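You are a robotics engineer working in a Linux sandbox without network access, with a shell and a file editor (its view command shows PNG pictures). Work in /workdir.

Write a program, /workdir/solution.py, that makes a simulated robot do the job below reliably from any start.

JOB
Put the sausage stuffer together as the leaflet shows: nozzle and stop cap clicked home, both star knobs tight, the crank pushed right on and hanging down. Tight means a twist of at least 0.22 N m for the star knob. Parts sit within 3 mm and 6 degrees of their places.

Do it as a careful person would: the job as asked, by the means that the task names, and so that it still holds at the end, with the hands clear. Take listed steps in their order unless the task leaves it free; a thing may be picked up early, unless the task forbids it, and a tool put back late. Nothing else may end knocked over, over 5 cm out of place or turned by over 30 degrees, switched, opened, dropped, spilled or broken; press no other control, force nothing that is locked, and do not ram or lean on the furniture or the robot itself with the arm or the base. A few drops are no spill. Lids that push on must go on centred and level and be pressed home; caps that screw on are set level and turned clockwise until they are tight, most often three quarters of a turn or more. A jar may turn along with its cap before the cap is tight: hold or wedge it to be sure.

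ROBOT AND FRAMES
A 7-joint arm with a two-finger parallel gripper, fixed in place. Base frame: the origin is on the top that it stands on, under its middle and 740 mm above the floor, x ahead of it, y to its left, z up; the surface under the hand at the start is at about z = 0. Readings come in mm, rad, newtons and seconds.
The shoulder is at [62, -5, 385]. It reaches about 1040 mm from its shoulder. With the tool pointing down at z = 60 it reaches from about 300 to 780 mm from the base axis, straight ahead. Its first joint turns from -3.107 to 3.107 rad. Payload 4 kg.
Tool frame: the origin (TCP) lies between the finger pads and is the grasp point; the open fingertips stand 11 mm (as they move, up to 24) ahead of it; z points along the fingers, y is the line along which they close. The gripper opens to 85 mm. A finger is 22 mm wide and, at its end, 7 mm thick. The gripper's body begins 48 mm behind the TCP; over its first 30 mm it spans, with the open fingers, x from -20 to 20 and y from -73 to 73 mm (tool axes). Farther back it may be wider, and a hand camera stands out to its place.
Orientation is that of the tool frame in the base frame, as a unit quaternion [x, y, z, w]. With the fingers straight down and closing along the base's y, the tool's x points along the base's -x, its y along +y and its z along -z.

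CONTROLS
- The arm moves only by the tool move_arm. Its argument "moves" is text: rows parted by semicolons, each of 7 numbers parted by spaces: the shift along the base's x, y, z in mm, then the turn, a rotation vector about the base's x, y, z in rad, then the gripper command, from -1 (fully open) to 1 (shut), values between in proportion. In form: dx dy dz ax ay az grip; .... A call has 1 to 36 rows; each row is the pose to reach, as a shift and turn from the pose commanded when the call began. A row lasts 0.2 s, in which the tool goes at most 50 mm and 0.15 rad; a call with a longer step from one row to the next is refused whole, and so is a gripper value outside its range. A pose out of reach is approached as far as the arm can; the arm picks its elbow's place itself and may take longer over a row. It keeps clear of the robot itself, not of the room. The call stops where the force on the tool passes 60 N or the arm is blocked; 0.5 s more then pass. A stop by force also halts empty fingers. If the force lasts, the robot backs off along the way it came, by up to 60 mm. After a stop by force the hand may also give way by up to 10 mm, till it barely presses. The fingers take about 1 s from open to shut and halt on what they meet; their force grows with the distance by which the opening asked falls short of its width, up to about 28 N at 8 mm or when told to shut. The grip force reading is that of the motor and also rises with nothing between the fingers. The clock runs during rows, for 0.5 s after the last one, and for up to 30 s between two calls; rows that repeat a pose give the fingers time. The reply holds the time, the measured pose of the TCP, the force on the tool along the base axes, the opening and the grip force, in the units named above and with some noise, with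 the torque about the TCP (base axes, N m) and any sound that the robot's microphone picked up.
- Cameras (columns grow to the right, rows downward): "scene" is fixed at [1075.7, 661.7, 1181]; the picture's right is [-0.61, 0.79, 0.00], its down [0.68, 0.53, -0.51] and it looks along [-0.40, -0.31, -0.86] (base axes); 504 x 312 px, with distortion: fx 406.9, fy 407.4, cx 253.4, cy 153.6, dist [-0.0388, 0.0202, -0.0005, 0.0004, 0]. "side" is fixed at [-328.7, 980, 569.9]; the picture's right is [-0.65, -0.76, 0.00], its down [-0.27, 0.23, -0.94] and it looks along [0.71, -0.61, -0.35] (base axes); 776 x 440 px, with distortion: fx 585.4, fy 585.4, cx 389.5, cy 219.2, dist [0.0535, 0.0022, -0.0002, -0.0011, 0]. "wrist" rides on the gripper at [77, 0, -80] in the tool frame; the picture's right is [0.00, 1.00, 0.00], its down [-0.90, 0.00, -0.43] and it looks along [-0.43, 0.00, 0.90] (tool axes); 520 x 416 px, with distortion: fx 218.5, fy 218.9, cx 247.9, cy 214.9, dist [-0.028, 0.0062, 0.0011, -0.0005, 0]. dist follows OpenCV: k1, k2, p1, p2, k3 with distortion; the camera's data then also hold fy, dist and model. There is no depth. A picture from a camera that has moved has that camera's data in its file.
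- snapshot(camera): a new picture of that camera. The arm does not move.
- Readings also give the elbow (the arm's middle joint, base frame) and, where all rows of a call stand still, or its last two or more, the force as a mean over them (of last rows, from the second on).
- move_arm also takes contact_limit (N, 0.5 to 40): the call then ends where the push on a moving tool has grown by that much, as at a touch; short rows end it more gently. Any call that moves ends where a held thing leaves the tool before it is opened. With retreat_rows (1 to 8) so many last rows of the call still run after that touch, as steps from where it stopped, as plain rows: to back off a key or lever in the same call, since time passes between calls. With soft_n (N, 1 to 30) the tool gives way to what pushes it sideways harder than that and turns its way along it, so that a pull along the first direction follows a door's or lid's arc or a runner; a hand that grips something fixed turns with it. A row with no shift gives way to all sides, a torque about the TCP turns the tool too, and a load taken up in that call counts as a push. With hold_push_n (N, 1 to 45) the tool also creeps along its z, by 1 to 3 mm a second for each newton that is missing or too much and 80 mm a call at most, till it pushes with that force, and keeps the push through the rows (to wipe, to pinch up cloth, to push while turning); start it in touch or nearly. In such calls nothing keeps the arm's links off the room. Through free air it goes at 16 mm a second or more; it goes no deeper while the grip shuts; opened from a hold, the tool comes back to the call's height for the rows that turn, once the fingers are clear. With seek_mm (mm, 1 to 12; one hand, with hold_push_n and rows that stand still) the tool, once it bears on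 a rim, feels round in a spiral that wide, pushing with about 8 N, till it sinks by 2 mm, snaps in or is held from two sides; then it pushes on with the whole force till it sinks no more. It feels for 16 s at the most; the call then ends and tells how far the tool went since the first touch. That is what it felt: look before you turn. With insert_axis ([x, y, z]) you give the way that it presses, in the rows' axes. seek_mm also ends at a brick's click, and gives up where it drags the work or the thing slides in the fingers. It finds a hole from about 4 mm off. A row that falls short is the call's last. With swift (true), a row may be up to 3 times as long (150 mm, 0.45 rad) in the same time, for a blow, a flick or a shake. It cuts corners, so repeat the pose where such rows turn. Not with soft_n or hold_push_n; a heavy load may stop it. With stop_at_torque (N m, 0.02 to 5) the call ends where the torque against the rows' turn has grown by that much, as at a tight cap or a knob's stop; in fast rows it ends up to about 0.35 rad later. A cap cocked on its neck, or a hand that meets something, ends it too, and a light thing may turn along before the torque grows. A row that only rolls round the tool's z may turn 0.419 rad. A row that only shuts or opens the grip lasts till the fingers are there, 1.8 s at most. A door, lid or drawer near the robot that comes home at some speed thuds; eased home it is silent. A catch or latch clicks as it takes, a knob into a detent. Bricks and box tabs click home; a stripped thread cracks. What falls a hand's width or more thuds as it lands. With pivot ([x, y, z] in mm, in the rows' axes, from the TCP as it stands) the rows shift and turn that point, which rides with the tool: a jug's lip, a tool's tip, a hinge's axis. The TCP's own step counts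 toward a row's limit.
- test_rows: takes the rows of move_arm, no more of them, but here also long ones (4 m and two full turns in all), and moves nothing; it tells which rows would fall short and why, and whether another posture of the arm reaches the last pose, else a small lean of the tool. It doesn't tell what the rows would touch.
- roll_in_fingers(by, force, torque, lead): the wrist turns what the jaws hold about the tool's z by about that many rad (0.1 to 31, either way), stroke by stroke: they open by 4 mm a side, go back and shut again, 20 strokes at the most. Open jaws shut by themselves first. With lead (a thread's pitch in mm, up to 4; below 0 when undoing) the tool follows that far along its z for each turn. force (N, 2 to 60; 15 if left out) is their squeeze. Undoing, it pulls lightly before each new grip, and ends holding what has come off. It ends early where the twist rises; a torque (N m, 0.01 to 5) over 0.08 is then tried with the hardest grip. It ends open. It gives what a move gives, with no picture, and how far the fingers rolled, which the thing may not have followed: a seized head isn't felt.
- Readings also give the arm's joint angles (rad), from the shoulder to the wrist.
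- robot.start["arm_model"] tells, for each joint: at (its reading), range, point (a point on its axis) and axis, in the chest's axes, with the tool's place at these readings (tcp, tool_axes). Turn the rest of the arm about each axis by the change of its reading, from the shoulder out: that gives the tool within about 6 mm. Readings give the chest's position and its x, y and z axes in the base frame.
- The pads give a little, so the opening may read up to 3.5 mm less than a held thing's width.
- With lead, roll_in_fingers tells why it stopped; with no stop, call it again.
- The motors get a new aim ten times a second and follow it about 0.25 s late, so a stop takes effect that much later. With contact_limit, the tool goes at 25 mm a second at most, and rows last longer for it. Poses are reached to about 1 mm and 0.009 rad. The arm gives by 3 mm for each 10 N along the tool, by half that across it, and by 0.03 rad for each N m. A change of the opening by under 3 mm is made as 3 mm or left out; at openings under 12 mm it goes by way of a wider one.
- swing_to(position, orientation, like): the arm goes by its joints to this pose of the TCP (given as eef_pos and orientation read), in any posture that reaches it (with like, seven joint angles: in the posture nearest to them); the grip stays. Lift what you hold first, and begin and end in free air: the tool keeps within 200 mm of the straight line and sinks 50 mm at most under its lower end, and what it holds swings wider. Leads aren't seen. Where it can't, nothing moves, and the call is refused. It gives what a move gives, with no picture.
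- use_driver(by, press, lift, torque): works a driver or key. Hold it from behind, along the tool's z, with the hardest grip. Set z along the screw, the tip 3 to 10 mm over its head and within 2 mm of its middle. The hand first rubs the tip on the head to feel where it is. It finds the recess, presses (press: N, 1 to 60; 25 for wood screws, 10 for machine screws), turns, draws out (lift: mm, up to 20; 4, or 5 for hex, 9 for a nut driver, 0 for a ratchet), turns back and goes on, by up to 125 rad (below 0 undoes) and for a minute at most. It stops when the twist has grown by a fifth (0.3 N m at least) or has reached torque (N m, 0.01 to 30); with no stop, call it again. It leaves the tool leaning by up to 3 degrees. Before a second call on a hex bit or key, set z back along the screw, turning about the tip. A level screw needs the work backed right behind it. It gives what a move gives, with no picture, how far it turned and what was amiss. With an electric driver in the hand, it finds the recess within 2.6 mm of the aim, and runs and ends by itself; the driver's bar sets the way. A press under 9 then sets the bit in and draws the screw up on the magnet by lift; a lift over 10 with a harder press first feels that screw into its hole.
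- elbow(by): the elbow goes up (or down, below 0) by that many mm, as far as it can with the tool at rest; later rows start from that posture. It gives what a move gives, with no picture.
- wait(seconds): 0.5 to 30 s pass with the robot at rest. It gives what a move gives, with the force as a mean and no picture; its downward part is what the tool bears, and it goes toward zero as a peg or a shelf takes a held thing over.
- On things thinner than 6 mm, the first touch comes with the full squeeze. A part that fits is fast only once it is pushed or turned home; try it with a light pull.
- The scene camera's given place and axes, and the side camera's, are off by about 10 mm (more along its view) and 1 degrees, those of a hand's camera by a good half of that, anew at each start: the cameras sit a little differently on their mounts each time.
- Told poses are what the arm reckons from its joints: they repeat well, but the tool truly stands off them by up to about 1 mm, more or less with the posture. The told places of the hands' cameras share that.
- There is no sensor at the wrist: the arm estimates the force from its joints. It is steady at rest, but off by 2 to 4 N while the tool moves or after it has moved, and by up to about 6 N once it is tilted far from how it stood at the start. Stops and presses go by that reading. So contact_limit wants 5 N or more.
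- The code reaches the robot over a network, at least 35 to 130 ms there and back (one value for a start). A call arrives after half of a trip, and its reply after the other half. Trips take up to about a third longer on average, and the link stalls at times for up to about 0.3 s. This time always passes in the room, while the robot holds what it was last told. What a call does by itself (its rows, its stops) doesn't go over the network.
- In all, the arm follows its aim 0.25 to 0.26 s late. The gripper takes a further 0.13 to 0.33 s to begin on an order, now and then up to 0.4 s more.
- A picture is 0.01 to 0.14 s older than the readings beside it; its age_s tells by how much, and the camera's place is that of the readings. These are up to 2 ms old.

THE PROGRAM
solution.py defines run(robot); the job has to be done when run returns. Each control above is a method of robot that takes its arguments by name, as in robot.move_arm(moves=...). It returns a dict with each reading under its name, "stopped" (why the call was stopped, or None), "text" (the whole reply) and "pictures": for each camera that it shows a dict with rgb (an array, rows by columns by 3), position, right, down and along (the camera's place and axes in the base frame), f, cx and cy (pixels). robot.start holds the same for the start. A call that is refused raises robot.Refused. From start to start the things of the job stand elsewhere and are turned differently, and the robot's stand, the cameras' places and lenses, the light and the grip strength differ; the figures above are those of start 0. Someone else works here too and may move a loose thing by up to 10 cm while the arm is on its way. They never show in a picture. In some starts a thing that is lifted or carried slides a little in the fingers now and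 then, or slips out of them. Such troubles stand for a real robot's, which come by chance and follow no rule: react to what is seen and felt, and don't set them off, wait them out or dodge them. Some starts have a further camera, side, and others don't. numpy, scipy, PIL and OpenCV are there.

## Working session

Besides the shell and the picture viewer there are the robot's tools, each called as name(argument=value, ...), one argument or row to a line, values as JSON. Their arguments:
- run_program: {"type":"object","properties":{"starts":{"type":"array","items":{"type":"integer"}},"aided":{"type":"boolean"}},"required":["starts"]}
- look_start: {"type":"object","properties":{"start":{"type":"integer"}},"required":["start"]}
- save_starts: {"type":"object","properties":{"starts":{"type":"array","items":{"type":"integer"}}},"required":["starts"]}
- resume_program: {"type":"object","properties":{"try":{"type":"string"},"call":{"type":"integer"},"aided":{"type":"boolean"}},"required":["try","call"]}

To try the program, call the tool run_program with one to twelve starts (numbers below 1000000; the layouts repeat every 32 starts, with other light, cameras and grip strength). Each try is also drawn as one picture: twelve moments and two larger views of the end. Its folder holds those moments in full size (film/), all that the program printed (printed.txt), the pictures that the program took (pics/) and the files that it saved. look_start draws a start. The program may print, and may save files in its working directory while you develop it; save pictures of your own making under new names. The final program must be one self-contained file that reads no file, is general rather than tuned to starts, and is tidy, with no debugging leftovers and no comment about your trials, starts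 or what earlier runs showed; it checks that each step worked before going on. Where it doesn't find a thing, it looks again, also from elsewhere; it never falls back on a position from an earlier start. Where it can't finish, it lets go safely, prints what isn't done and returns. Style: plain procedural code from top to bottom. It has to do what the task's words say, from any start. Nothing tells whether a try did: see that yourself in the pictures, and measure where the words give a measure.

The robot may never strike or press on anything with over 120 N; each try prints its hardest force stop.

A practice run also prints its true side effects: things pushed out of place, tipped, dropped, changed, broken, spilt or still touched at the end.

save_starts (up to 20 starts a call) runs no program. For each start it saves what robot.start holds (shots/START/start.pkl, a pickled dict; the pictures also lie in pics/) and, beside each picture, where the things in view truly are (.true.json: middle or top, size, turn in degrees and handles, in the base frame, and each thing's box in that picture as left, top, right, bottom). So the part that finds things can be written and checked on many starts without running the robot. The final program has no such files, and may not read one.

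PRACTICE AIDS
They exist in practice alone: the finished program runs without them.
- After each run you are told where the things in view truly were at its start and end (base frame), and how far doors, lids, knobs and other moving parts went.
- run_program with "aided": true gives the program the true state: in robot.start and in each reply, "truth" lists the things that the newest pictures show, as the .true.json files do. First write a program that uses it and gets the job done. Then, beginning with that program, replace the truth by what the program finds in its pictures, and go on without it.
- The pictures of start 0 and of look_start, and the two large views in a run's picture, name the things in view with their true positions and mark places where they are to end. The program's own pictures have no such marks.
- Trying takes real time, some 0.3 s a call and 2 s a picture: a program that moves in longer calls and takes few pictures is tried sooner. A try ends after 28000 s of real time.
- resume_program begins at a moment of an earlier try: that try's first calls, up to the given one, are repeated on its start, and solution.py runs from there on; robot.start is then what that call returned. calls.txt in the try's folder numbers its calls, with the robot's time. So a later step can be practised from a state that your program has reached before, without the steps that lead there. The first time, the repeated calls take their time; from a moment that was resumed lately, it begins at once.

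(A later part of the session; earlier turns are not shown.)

```bash
cd /workdir && ls && wc -l src/*.py
```

```text
build.py
calib.pkl
cam0.py
dbg.py
drops.py
dry.py
ex.py
fit14.pkl
fit14b.pkl
geom_old.py
he14.npy
kin0.py
lib0.py
mkstate.py
mon.py
montage.py
off.py
pics
runs
shapefit.py
shots
show.py
slides.py
slips.py
solution.py
src
st.pkl
start0
sub.py
t1.py
t2.py
t3.py
t4.py
tri.py
v
vis0.py
worlds.pkl
x1.py
x2.py
  152 src/a_geom.py
   84 src/b_models.py
  163 src/c_arm.py
  167 src/d_see.py
  183 src/e_find.py
  387 src/f_plan.py
  213 src/g_look.py
  315 src/h_job.py
 1664 total
```

```bash
cd /workdir && cat src/a_*.py src/b_*.py
```

```text
from contextlib import suppress
from itertools import product

import cv2
import numpy as np
from scipy.optimize import least_squares
from scipy.spatial import cKDTree
from scipy.spatial.transform import Rotation

# ---------------------------------------------------------------------------
# Poses (4 x 4 matrices, mm and rad)
# ---------------------------------------------------------------------------

X, Y, Z = np.eye(3)
SAME = np.eye(4)
inv = np.linalg.inv
norm = np.linalg.norm


def unit(v):
    return v / np.maximum(norm(v, axis=-1, keepdims=True), 1e-9)


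def pose(place, axes):
    T = np.eye(4)
    T[:3, :3], T[:3, 3] = axes, place
    return T


def shift(x, y, z):
    return pose([x, y, z], np.eye(3))


def turn(vector):
    return pose([0, 0, 0], Rotation.from_rotvec(vector).as_matrix())


def twist(six):
    """The pose made of a shift (first three numbers) and a rotation vector."""
    return pose(six[:3], Rotation.from_rotvec(six[3:]).as_matrix())


def standing(x, y, yaw):
    return shift(x, y, 0) @ turn(yaw * Z)


def heading(T):
    return np.arctan2(T[1, 0], T[0, 0])


def apply(T, points):
    return points @ T[:3, :3].T + T[:3, 3]


def step_between(A, B):
    """Shift and turn from pose A to pose B, in base axes."""
    return np.r_[B[:3, 3] - A[:3, 3], Rotation.from_matrix(B[:3, :3] @ A[:3, :3].T).as_rotvec()]


def distance(A, B, lever):
    """How far two poses are apart, in mm; a turn counts as it would at the end of the lever."""
    return norm(step_between(A, B) * [1, 1, 1, lever, lever, lever])


def angle_between(a, b):
    return np.arctan2(norm(np.cross(a, b)), a @ b)


# ---------------------------------------------------------------------------
# Shapes: stacks of rings, from which outlines are worked out for any view
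# ---------------------------------------------------------------------------

def circle(radius, x=0, y=0, n=24):
    a = np.arange(n) * 2 * np.pi / n
    return np.c_[x + radius * np.cos(a), y + radius * np.sin(a)]


def rectangle(x0, x1, y0, y1, corner=0):
    if not corner:
        return np.array([[x1, y1], [x0, y1], [x0, y0], [x1, y0]], float)
    arcs = circle(corner, n=16)
    middles = rectangle(x0 + corner, x1 - corner, y0 + corner, y1 - corner)
    return np.array([middles[k] + arcs[(4 * k + j) % 16] for k in range(4) for j in range(5)])


def rings(outline, levels, place=SAME):
    """The outline scaled about its middle and raised, once for each (scale, z)."""
    middle = outline.mean(0)
    return apply(place, np.array([np.c_[middle + s * (outline - middle), np.full(len(outline), z)]
                                  for s, z in levels]))


def lathe(profile, place=SAME, n=24):
    return rings(circle(1, n=n), profile, place)


def prism(outline, z0, z1, place=SAME):
    return rings(outline, [(0, z0), (1, z0), (1, z1), (0, z1)], place)


def patch(outline, z, place=SAME):
    return rings(outline, [(1, z), (0, z)], place)


def spread_points(triangles, spacing):
    """Points spread over the triangles, and for each the index of its triangle."""
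    counts = np.ceil(norm(triangles - np.roll(triangles, 1, 1), axis=2).max(1) / spacing).astype(int)
    points, owners = [], []
    for n in np.unique(counts):
        i, j = np.tril_indices(n + 1)
        points.append((np.c_[n - i, i - j, j] / n @ triangles[counts == n]).reshape(-1, 3))
        owners.append(np.repeat(np.flatnonzero(counts == n), len(i)))
    points, owners = np.concatenate(points), np.concatenate(owners)
    keep = np.unique((points / spacing).round(), axis=0, return_index=True)[1]
    return points[keep], owners[keep]


def joined(placed):
    """One shape's outline made of several (shape, pose) pairs."""
    shape = {key: np.concatenate([apply(T, part[key]) for part, T in placed]) for key in ("points", "triangles")}
    shape.update({key: np.concatenate([part[key] @ T[:3, :3].T for part, T in placed]) for key in ("spans", "sides")})
    return {**shape, "sharp": np.concatenate([part["sharp"] for part, _ in placed])}


def make_shape(*pieces, spacing=3):
    """From (colour, rings) pieces: points along every edge with the normals on both sides, triangles, and a skin."""
    edges, triangles, colours = [], [], []
    for colour, V in pieces:
        W = np.roll(V, -1, 1)
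        normal = unit(np.cross(W[1:] - V[:-1], V[1:] - W[:-1]))
        padded = np.concatenate([normal[:1], normal, normal[-1:]])
        rim = np.zeros(V.shape[:2] + (1,))
        rim[[0, -1]] = 1
        edges.append(np.concatenate([V, W, padded[:-1], padded[1:], rim], 2).reshape(-1, 13))
        edges.append(np.concatenate([V[:-1], V[1:], normal, np.roll(normal, 1, 1), 0 * rim[1:]], 2).reshape(-1, 13))
        triangles.append(np.stack([V[:-1], W[:-1], W[1:]], 2).reshape(-1, 3, 3))
        triangles.append(np.stack([V[:-1], W[1:], V[1:]], 2).reshape(-1, 3, 3))
        colours += [colour] * (2 * len(triangles[-1]))
    E, triangles = np.concatenate(edges), np.concatenate(triangles)
    length = norm(E[:, 3:6] - E[:, :3], axis=1)
    bend = np.sum(E[:, 6:9] * E[:, 9:12], 1)
    count = np.ceil(length / 2.137).astype(int) * ((length > 0.01) & ((bend < 0.99999) | (E[:, 12] > 0)))
    index = np.repeat(np.arange(len(E)), count)
    share = (np.arange(len(index)) - (np.cumsum(count) - count)[index] + 0.5) / count[index]
    span = (E[:, 3:6] - E[:, :3])[index]
    normals = np.cross(triangles[:, 1] - triangles[:, 0], triangles[:, 2] - triangles[:, 0])
    real = norm(normals, axis=1) > 0.01
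    skin, owners = spread_points(triangles[real], spacing)
    return {"points": E[index, :3] + span * share[:, None], "spans": span / count[index, None],
            "sides": E[index, 6:12].reshape(-1, 2, 3), "sharp": ((bend < 0.6) | (E[:, 12] > 0))[index],
            "triangles": triangles[real], "skin": skin, "normals": unit(normals[real][owners]),
            "colours": np.array(colours)[real][owners]}


# ---------------------------------------------------------------------------
# The things of the job, each in its own frame (z up as it stands on the bench)
# ---------------------------------------------------------------------------

FORWARD = turn(np.pi / 2 * X)       # lays a shape's z axis along -y, the stuffer's front
STAR = circle(1) * np.tile([16.3, 17.6, 18.8, 17.6], 6)[:, None]
SHAFT = shift(11.9, 0, 27.5) @ FORWARD
LEANING = shift(0, 0, 5) @ turn(np.radians(60) * X)

SHAPES = {
    "base": make_shape(
        ("pale", prism(rectangle(-94.6, 94.6, -89.8, 59.4, 11.8), 0, 5.2)),
        ("pale", lathe([(45.8, 5.2), (45.8, 52.2), (50.1, 52.2), (50.1, 61.7), (45.6, 61.7), (43.6, 52), (0, 52)], n=48)),
        ("dark", patch(circle(10.6), 52.1)),
        ("pale", rings(rectangle(-19.8, 19.8, -82, -40), [(1, 5.2), (1, 47.3), (0, 47.3)])),
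        ("any", patch(circle(3, 11.8, -69.9), 47.4)),
        ("any", patch(circle(11.9, 0, 26.5), 82.1, FORWARD)),
        *[("any", lathe([(7.8, 5.2), (7.8, 137.6), (3.8, 137.6), (3.8, 173), (0, 173)], shift(x, 0, 0)))
          for x in (-66.1, 66.1)]),
    "nozzle": make_shape(
        ("pale", lathe([(0, -26), (9.1, -26), (10.3, -24.4), (10.3, -18), (8.5, -18), (8.5, -8.3), (10.3, -8.3), (10.3, 0),
                        (18.1, 0), (18.1, 4.2), (13.7, 4.2), (10.6, 25.3), (8.6, 95), (0, 95)]))),
    "pin": make_shape(
        ("any", lathe([(0, -34), (1.1, -34), (2.1, -32), (2.1, 0)], n=12)),
        ("red", lathe([(0, 0), (6.3, 0), (7.3, 2.8), (7.3, 15.6), (4.9, 19), (0, 19)])), spacing=1.5),
    "barrel": make_shape(
        ("any", lathe([(41.3, 99.8), (40, 96), (40, 0), (43, 0), (43, 96.3), (46.1, 96.3), (46.1, 99.8)], n=48)),
        ("pale", lathe([(46.1, 99.8), (41.3, 99.8)], n=48))),
    "piston": make_shape(
        ("pale", lathe([(0, 0), (38.6, 0), (38.6, 19.8), (12.9, 19.8), (12.9, 25.5), (6.8, 25.5)], n=40)),
        ("red", lathe([(38.8, 8.5), (38.8, 11.5)], n=40)),
        ("any", lathe([(6.8, 25.5), (6.8, 166.4), (3.9, 166.4), (3.9, 177.5), (0, 177.5)], n=16))),
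    "bridge": make_shape(
        ("red", prism(rectangle(-80, 80, -16, 16, 6.2), 0, 7.7)),
        ("red", rings(rectangle(-20, 24, -16, 16, 5.4), [(1, 7.7), (1, 43.8), (0, 43.8)])),
        ("any", patch(circle(7.4), 43.9)),
        *[("any", patch(circle(4.4, x), 7.8)) for x in (-66.1, 66.1)],
        ("pale", lathe([(8.5, 16), (8.5, 49.1), (0, 49.1)], SHAFT)),
        ("any", rings(rectangle(-4.6, 4.6, -4.6, 4.6), [(1, 49.1), (1, 69.6), (0, 69.6)], SHAFT))),
    "knob": make_shape(
        ("dark", lathe([(0, 3), (4, 3), (4, 0), (10.9, 0), (10.9, 18.1)])),
        ("dark", rings(STAR, [(0, 18.1), (1, 18.1), (1, 28), (0, 30)]))),
    "cap": make_shape(
        ("dark", lathe([(0, 6), (4.2, 6), (4.2, 0), (11, 0), (11, 10.4), (13.1, 15.8), (12.5, 22.4), (6.7, 28), (0, 28)]))),
    "crank": make_shape(
        ("pale", prism(rectangle(-11.1, 11.1, -11.1, 11.1, 4.6), 0, 18)),
        ("any", patch(rectangle(-5.1, 5.1, -5.1, 5.1), 18.1)),
        ("pale", prism(rectangle(-8.6, 8.6, -75.5, -10), 0, 5.8)),
        ("brown", lathe([(7.7, 5.8), (10.9, 29.8), (11, 51.7), (7, 58), (0, 58)], shift(0, -65, 0)))),
    "block": make_shape(
        ("wood", prism(rectangle(-25, 25, -25, 25), 0, 40))),
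    "rest": make_shape(
        ("wood", prism(rectangle(-24, 24, -50, 50), 0, 5)),
        *[("wood", prism(rectangle(x - 6, x + 6, y - 4, y + 4), 5, 26)) for x in (-18, 18) for y in (-37, 37)]),
    "leaflet": make_shape(
        ("pale", prism(rectangle(-210, 210, 0, 300), -2, 0, LEANING)), spacing=8),
    "unseen": make_shape(
        ("any", patch(rectangle(-480, 480, -260, 240), 185)), spacing=12),
    "stand": make_shape(
        ("dark", prism(circle(112), 0, 68)),
        ("dark", prism(rectangle(-100, 115, -125, 225), 68, 100)),
        ("dark", lathe([(45, 100), (45, 120), (26, 120), (26, 900)], shift(-60, 180, 0), 12)),
        ("pale", lathe([(50, 100), (50, 450), (0, 450)], shift(60, 0, 0), 12)), spacing=10),
}


def tipped(name, degrees, first=SAME, height=0):
    """A thing's pose when it is tipped forward by so much and its lowest point is so high over the bench."""
    T = turn(np.radians(degrees) * X) @ first
    return shift(0, 0, height - apply(T, SHAPES[name]["skin"])[:, 2].min()) @ T


# How things lie at the start, if not upright, and other ways in which they come to lie after a fall.
LYING = {"nozzle": shift(0, 0, 26) @ FORWARD, "pin": shift(0, 0, 7.4) @ FORWARD}
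TIPPED = {"nozzle": [tipped("nozzle", 96), tipped("nozzle", 80, height=4), tipped("nozzle", 110)],
          "pin": [tipped("pin", 78, height=2), *[tipped("pin", degrees) for degrees in (105, 130, 180)]],
          "barrel": [tipped("barrel", 88.2)],
          "piston": [tipped("piston", 102)],
          "bridge": [tipped("bridge", -90)],
          "knob": [tipped("knob", 90), tipped("knob", 66), tipped("knob", 66, turn(np.pi / 6 * Z)), tipped("knob", 180)],
          "cap": [tipped("cap", degrees) for degrees in (84, 130, 155, 180)],
          "crank": [tipped("crank", 90, turn(side * np.pi / 2 * Z)) for side in (-1, 1)]}
```

```bash
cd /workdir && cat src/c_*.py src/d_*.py
```

```text
# ---------------------------------------------------------------------------
# The arm. The dict "job" holds the robot and all that is known of the room.
# ---------------------------------------------------------------------------

DOWN = turn(np.pi * X)
CAMERA = shift(77, 0, -80) @ turn(-0.444 * Y) @ turn(np.pi / 2 * Z)     # in the tool's frame


class Trouble(Exception):
    """A step did not go as planned."""


def read(job, reply):
    job["reply"] = reply
    job["tool"] = pose(reply["eef_pos"], Rotation.from_quat(reply["orientation"]).as_matrix())
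    job["opening"] = reply["gripper_width"]
    job["snapped"] |= "snap" in reply.get("text", "")
    return reply


def settle(job, seconds=0.5):
    return read(job, job["robot"].wait(seconds=seconds))


def rows_text(job, poses):
    rows, last = [], np.zeros(3)
    for T in poses:
        step = step_between(job["aim"], T)
        other = step[3:] - 2 * np.pi * unit(step[3:])
        last = min(step[3:], other, key=lambda v: norm(v - last))
        rows.append(" ".join("%.4f" % v for v in (*step[:3], *last, job["grip"])))
    return "; ".join(rows)


def subdivide(poses, mm, rad):
    """The poses after the first one, with others between so that no step is longer than given."""
    fine = []
    for A, B in zip(poses, poses[1:]):
        step = step_between(A, B)
        n = int(np.ceil(max(norm(step[:3]) / mm, norm(step[3:]) / rad, 0.5)))
        for k in range(1, n + 1):
            fine.append(pose(A[:3, 3] + step[:3] * k / n, turn(step[3:] * k / n)[:3, :3] @ A[:3, :3]))
    return fine


def check_hold(job):
    if job["held"] and (job["opening"] < 3 or "left the tool" in job["reply"]["text"]):
        raise Trouble("the %s slipped" % job["held"])


def move(job, *poses, mm=40, rad=0.12, **options):
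    """Go through the poses. Returns False if something stopped the arm on its way."""
    fine = subdivide([job["aim"], *poses], mm, rad)
    for i in range(0, len(fine), 24):
        reply = read(job, job["robot"].move_arm(moves=rows_text(job, fine[i:i + 24]), **options))
        check_hold(job)
        if reply["stopped"] or "out of reach" in reply["text"] or "leant on" in reply["text"]:
            job["aim"] = job["tool"]
            return False
        job["aim"] = fine[i:i + 24][-1]
    return True


def set_opening(job, width):
    job["grip"] = float(np.clip(1 - width / 42.5, -1, 1))
    move(job, job["aim"])
    settle(job)


def lean_of(T):
    return angle_between(T[:3, 2], -Z)


def polar(job, T):
    """A tool pose as the wrist's bearing and radius, the TCP's height, the tool's lean (2) and its roll."""
    x, y, _ = T[:3, 3] - job["hand length"] * T[:3, 2] - job["shoulder"]
    bearing = np.arctan2(y, x)
    local = turn(-bearing * Z) @ T
    lean = unit(np.cross(-Z, local[:3, 2])) * angle_between(-Z, local[:3, 2])
    side = (turn(-lean) @ local)[:3, 0]
    return np.array([bearing, np.hypot(x, y), T[2, 3], lean[0], lean[1], np.arctan2(side[1], side[0])])


def from_polar(job, bearing, radius, height, lean_x, lean_y, roll):
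    R = (turn(bearing * Z) @ turn([lean_x, lean_y, 0]) @ turn(roll * Z) @ DOWN)[:3, :3]
    x, y, _ = job["shoulder"] + radius * np.array([np.cos(bearing), np.sin(bearing), 0]) + job["hand length"] * R[:, 2]
    return pose([x, y, height], R)


def posture(job, T):
    """Joint angles for a tool pose with the elbow up, and how far (rad) they stay from limits and straight joints."""
    upper, fore = job["upper arm"], job["forearm"]
    wrist = T[:3, 3] - job["hand length"] * T[:3, 2] - job["shoulder"]
    bend = (wrist @ wrist - upper ** 2 - fore ** 2) / (2 * upper * fore)
    q4 = np.arccos(np.clip(bend, -1, 1))
    q1 = np.arctan2(wrist[1], wrist[0])
    q2 = angle_between(Z, wrist) - np.arctan2(fore * np.sin(q4), upper + fore * np.cos(q4))
    M = turn(-(q2 + q4) * Y) @ turn(-q1 * Z) @ T @ turn(np.pi * Z)
    q5, q6, q7 = -np.arctan2(M[1, 2], M[0, 2]), angle_between(Z, M[:3, 2]), -np.arctan2(M[2, 1], -M[2, 0])
    joints = np.array([q1, q2, 0, q4, q5, q6, q7])
    return joints, min(*(joints - job["limits"][:, 0]), *(job["limits"][:, 1] - joints), q4 - 0.25, 2.4 - abs(q5), q6 - 0.18)


def elbow_at(job, T):
    q = posture(job, T)[0]
    return job["shoulder"] + job["upper arm"] * (turn(q[0] * Z) @ turn(q[1] * Y))[:3, 2]


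def swing(job, joints):
    """Keep the tool's pose and take the posture nearest to these joint angles. False if the arm meets something."""
    orientation = Rotation.from_matrix(job["aim"][:3, :3]).as_quat()
    reply = job["robot"].swing_to(position=job["aim"][:3, 3].tolist(), orientation=orientation.tolist(), like=joints.tolist())
    return not read(job, reply)["stopped"] and "leant on" not in reply["text"]


def raise_elbow(job):
    """The elbow drifts sideways as the arm moves: bring it back, in small swings unless the hand is high up."""
    T = job["aim"]
    for most in (0.4, 0.4, 0.4, 0.4, 4 if T[2, 3] > 280 else 0.4):
        joints = np.array(job["reply"]["joint angles"])
        change = posture(job, T)[0] - joints
        if norm(job["reply"]["elbow"] - elbow_at(job, T)) < 20:
            return
        with suppress(job["robot"].Refused):
            if not swing(job, joints + change * min(1, most / np.abs(change).max())):
                swing(job, joints)
                return


def fingertip(opening):
    """How far the fingertips stand ahead of the TCP."""
    return 11 + 57.15 * (np.sqrt(1 - ((opening - 10) / 114.3) ** 2) - 0.755)


def hand_boxes(opening):
    """The hand as boxes (low corner, high corner) in the tool's frame: the fingers first."""
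    h, tip = opening / 2, fingertip(opening)
    finger = [[(-11, h, tip - 38), (11, h + 7, tip)],
              [(-11, h, tip - 42), (11, h + 13, tip - 7)],
              [(-14, h, tip - 58), (14, h + 31, tip - 40)],
              [(-20, h / 2, tip - 75), (20, min(h + 46, 73), tip - 54)],
              [(-20, h / 4, -95), (20, 62 + h / 4, tip - 70)]]
    mirrored = np.sort(np.array(finger) * [1, -1, 1], 1)
    body = [[(-20, -42, -100), (20, 42, -48)], [(-37, -37, -310), (37, 37, -98)],
            [(-55, -18, -121), (-30, 18, -80)], [(36, -22, -127), (97, 22, -76)],
            [(30, -47, -165), (78, 47, -137)], [(-50, -50, -360), (50, 50, -255)]]
    return np.concatenate([finger, mirrored, body])


def start_job(robot):
    model, chest = robot.start["arm_model"], np.array(robot.start["chest position"], float)
    joint = np.array(model["point"])
    job = {"robot": robot, "limits": np.array(model["range"]),
           "shoulder": chest + [joint[0, 0], joint[0, 1], joint[1, 2]],
           "upper arm": norm(joint[3] - joint[1]), "forearm": norm(joint[5] - joint[3]),
           "hand length": norm(model["tcp"] - joint[5]),
           "mount": SAME, "bench": 0.0, "things": {}, "held": None, "done": [], "snapped": False,
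           "barred": []}
    read(job, robot.start)
    job["aim"], job["grip"] = job["tool"], -1.0
    return job


# ---------------------------------------------------------------------------
# Pictures, and fitting a shape's outline to the edges in them
# ---------------------------------------------------------------------------

def make_view(picture, tool=None, opening=0):
    axes = Rotation.from_matrix(np.column_stack([picture["right"], picture["down"], picture["along"]])).as_matrix()
    view = {"image": picture["rgb"].astype(np.float32), "told": pose(picture["position"], axes), "tool": tool,
            "lens": [picture["f"], picture.get("fy", picture["f"]), picture["cx"], picture["cy"],
                     *picture.get("dist", [0] * 5)], "opening": opening}
    return view


def place_camera(job, view):
    """Give a view its calibrated camera pose and the mask of what the hand hides."""
    hand = np.zeros(view["image"].shape[:2], np.uint8)
    view["camera"] = view["told"]
    if view["tool"] is not None:
        view["camera"] = view["told"] @ job["mount"]
        lattice = np.stack(np.meshgrid(*[np.linspace(0, 1, 5)] * 3), -1).reshape(-1, 3)
        for low, high in hand_boxes(view["opening"])[:11]:
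            P = apply(inv(view["camera"]) @ view["tool"], low + lattice * (high - low))
            cv2.fillConvexPoly(hand, cv2.convexHull(project(view, P[P[:, 2] > 10]).round().astype(np.int32)), 1)
        hand = cv2.dilate(hand, np.ones((5, 5), np.uint8))
    view["hand"] = hand > 0
    return view


def take_picture(job):
    settle(job)
    picture = job["robot"].snapshot(camera="wrist")["pictures"]["wrist"]
    return place_camera(job, make_view(picture, job["tool"], job["opening"]))


def project(view, P):
    """Pixels of points given in the camera's frame."""
    fx, fy, cx, cy, k1, k2, p1, p2, k3 = view["lens"]
    depth = np.maximum(P[..., 2], 1)
    x, y = np.clip(P[..., 0] / depth, -2.5, 2.5), np.clip(P[..., 1] / depth, -2.5, 2.5)
    r2 = x * x + y * y
    k = 1 + r2 * (k1 + r2 * (k2 + r2 * k3))
    return np.stack([cx + fx * (x * k + 2 * p1 * x * y + p2 * (r2 + 2 * x * x)),
                     cy + fy * (y * k + 2 * p2 * x * y + p1 * (r2 + 2 * y * y))], -1)


def hidden(P, triangles):
    """Which points lie behind any of the triangles (all in the camera's frame)."""
    a, b, c = triangles.transpose(1, 0, 2)
    normal = np.cross(b - a, c - a)
    front = np.sum(normal * a, 1) < 0
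    a, b, c, normal = a[front], b[front], c[front], normal[front]
    near = P - 1.5 * unit(P)
    inside = near @ normal.T < np.sum(normal * a, 1)
    for u, v in ((a, b), (b, c), (c, a)):
        inside &= P @ np.cross(u, v).T <= 0
    return inside.any(1)


def in_sight(view, P):
    """Which points (in the camera's frame) are in the picture and not behind the hand."""
    uv = project(view, P)
    seen = (P[:, 2] > 20) & (uv.min(1) > 4) & (uv < np.array(view["image"].shape[1::-1]) - 5).all(1)
    if view["tool"] is not None:
        T = inv(view["tool"]) @ view["camera"]
        boxes = hand_boxes(view["opening"])[:11] + [[-1.5], [1.5]]
        cuts = (boxes - T[:3, 3]) / (P @ T[:3, :3].T + 1e-9)[:, None, None]
        enter, leave = cuts.min(2).max(2), cuts.max(2).min(2)
        seen &= ~((enter < leave) & (enter < 1) & (leave > 0)).any(1)
    return seen


def outline_points(shape, T, view, cover):
    """Indices of the shape's edge points that show in a view; T is its pose in the camera's frame."""
    sight = unit(inv(T)[:3, 3] - shape["points"])
    facing = np.einsum("nki,ni->nk", shape["sides"], sight)
    low, high = facing.min(1), facing.max(1)
    index = np.flatnonzero((low <= 0) & (high > 0) | shape["sharp"] & (low > 0.12))
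    P = apply(T, shape["points"][index])
    keep = in_sight(view, P)
    index, P = index[keep], P[keep]
    return index[~hidden(P, np.concatenate([apply(T, shape["triangles"]), cover]))]


def find_edges(shape, T, view, index, reach):
    """For each outline point: its normal in the picture, and the strongest edges across it."""
    P = apply(T, shape["points"][index])
    uv = project(view, P)
    along = project(view, P + shape["spans"][index] @ T[:3, :3].T) - uv
    length, along = norm(along, axis=1), unit(along)
    across = along[:, ::-1] * [1, -1]
    offsets = np.arange(-reach - 1.5, reach + 1.6, 0.5)
    grid = uv[:, None] + offsets[:, None] * across[:, None]
    profile = sum(cv2.remap(view["image"], (grid + k * along[:, None]).astype(np.float32), None,
                            cv2.INTER_CUBIC, borderMode=cv2.BORDER_REPLICATE) for k in (-1, 0, 1)) / 3
    slope = norm(profile[:, 3:] - profile[:, :-3], axis=2) / 1.5
    left, mid, right = slope[:, :-2], slope[:, 1:-1], slope[:, 2:]
    strength = np.where((mid > left) & (mid >= right) & (mid > np.maximum(5, 0.15 * slope.max(1, keepdims=True))), mid, 0)
    where = offsets[1:-4] + 0.75 + 0.25 * (left - right) / np.minimum(left - 2 * mid + right, -1e-6)
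    best = np.argsort(-strength, 1)[:, :4]
    return {"across": across, "length": np.minimum(length, 3),
            "at": np.take_along_axis(where, best, 1) + np.sum(uv * across, 1)[:, None],
            "strength": np.take_along_axis(strength, best, 1)}


def weigh(found, position, spread):
    """Distance of each outline point from the edge that suits it best, and the weight that it gets."""
    gap = position[..., None] - found["at"]
    weight = found["strength"] / (found["strength"] + 20) / (1 + (gap / spread) ** 2) ** 2
    return np.take_along_axis(gap, weight.argmax(-1)[..., None], -1)[..., 0], weight.max(-1) * found["length"]


def best_step(found, x, leeway, reach, tries):
    """The change of x that lays the outline on the edges, sought from several first guesses, and its support."""
    J = found["slope"]
    steps = np.random.default_rng(0).normal(size=(tries, len(x))) * leeway * (np.arange(tries) > 0)[:, None]
    steps *= np.minimum(1, 0.6 * reach / (np.std(steps @ J.T, axis=1, keepdims=True) + 1e-9))
    for spread in np.geomspace(reach / 2, 0.8, 7):
        gap, weight = weigh(found, found["position"] + steps @ J.T, spread)
        steps -= np.linalg.solve((J.T * weight[:, None]) @ J + np.diag(leeway ** -2),
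                                 ((weight * gap) @ J + (x + steps) / leeway ** 2)[..., None])[..., 0]
    support = weigh(found, found["position"] + steps @ J.T, 1.2)[1].sum(1)
    best = np.argmax(support - np.sum(((x + steps) / leeway) ** 2, 1))
    return steps[best], support[best] / found["length"].sum()


def covering(view, others):
    """Triangles, in the camera's frame, of the (shape, pose) pairs that may hide something."""
    return np.concatenate([np.zeros((0, 3, 3))] + [apply(inv(view["camera"]) @ T, shape["triangles"])
                                                   for shape, T in others])


def fit_outline(shape, views, seen_as, leeway, reaches=(5, 3, 2), others=(), start=None):
    """Adjust the numbers x until the shape, at pose seen_as(x, view) before each camera, lies on the edges.

    leeway is how far each number is expected to stray from zero. Returns x and the share of the outline
    that is borne out by edges."""
    leeway = np.array(leeway, float)
    x = np.zeros(len(leeway)) if start is None else np.array(start, float)
    covers = [covering(view, others) for view in views]
    support = 0
    for reach in reaches:
        terms = []
        for view, cover in zip(views, covers):
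            T = seen_as(x, view)
            index = outline_points(shape, T, view, cover)
            if len(index) < 8:
                continue
            found = find_edges(shape, T, view, index, reach)
            at = np.array([np.sum(project(view, apply(seen_as(y, view), shape["points"][index])) * found["across"], 1)
                           for y in (x, *(x + 1e-4 * np.eye(len(x))))])
            terms.append({**found, "position": at[0], "slope": (at[1:] - at[0]).T / 1e-4})
        if not terms:
            return x, 0
        found = {key: np.concatenate([term[key] for term in terms]) for key in terms[0]}
        step, support = best_step(found, x, leeway, reach, 30 if reach > 3 else 1)
        x = x + step
    return x, support


def fit_pose(shape, T, views, leeway, frame=None, **options):
    """Refine a thing's pose. leeway: expected errors along and about the axes of frame (default: upright at T)."""
    frame = shift(*T[:3, 3]) if frame is None else frame
    local = inv(frame) @ T
    x, support = fit_outline(shape, views, lambda x, view: inv(view["camera"]) @ frame @ twist(x) @ local,
                             leeway, **options)
    return frame @ twist(x) @ local, support
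```

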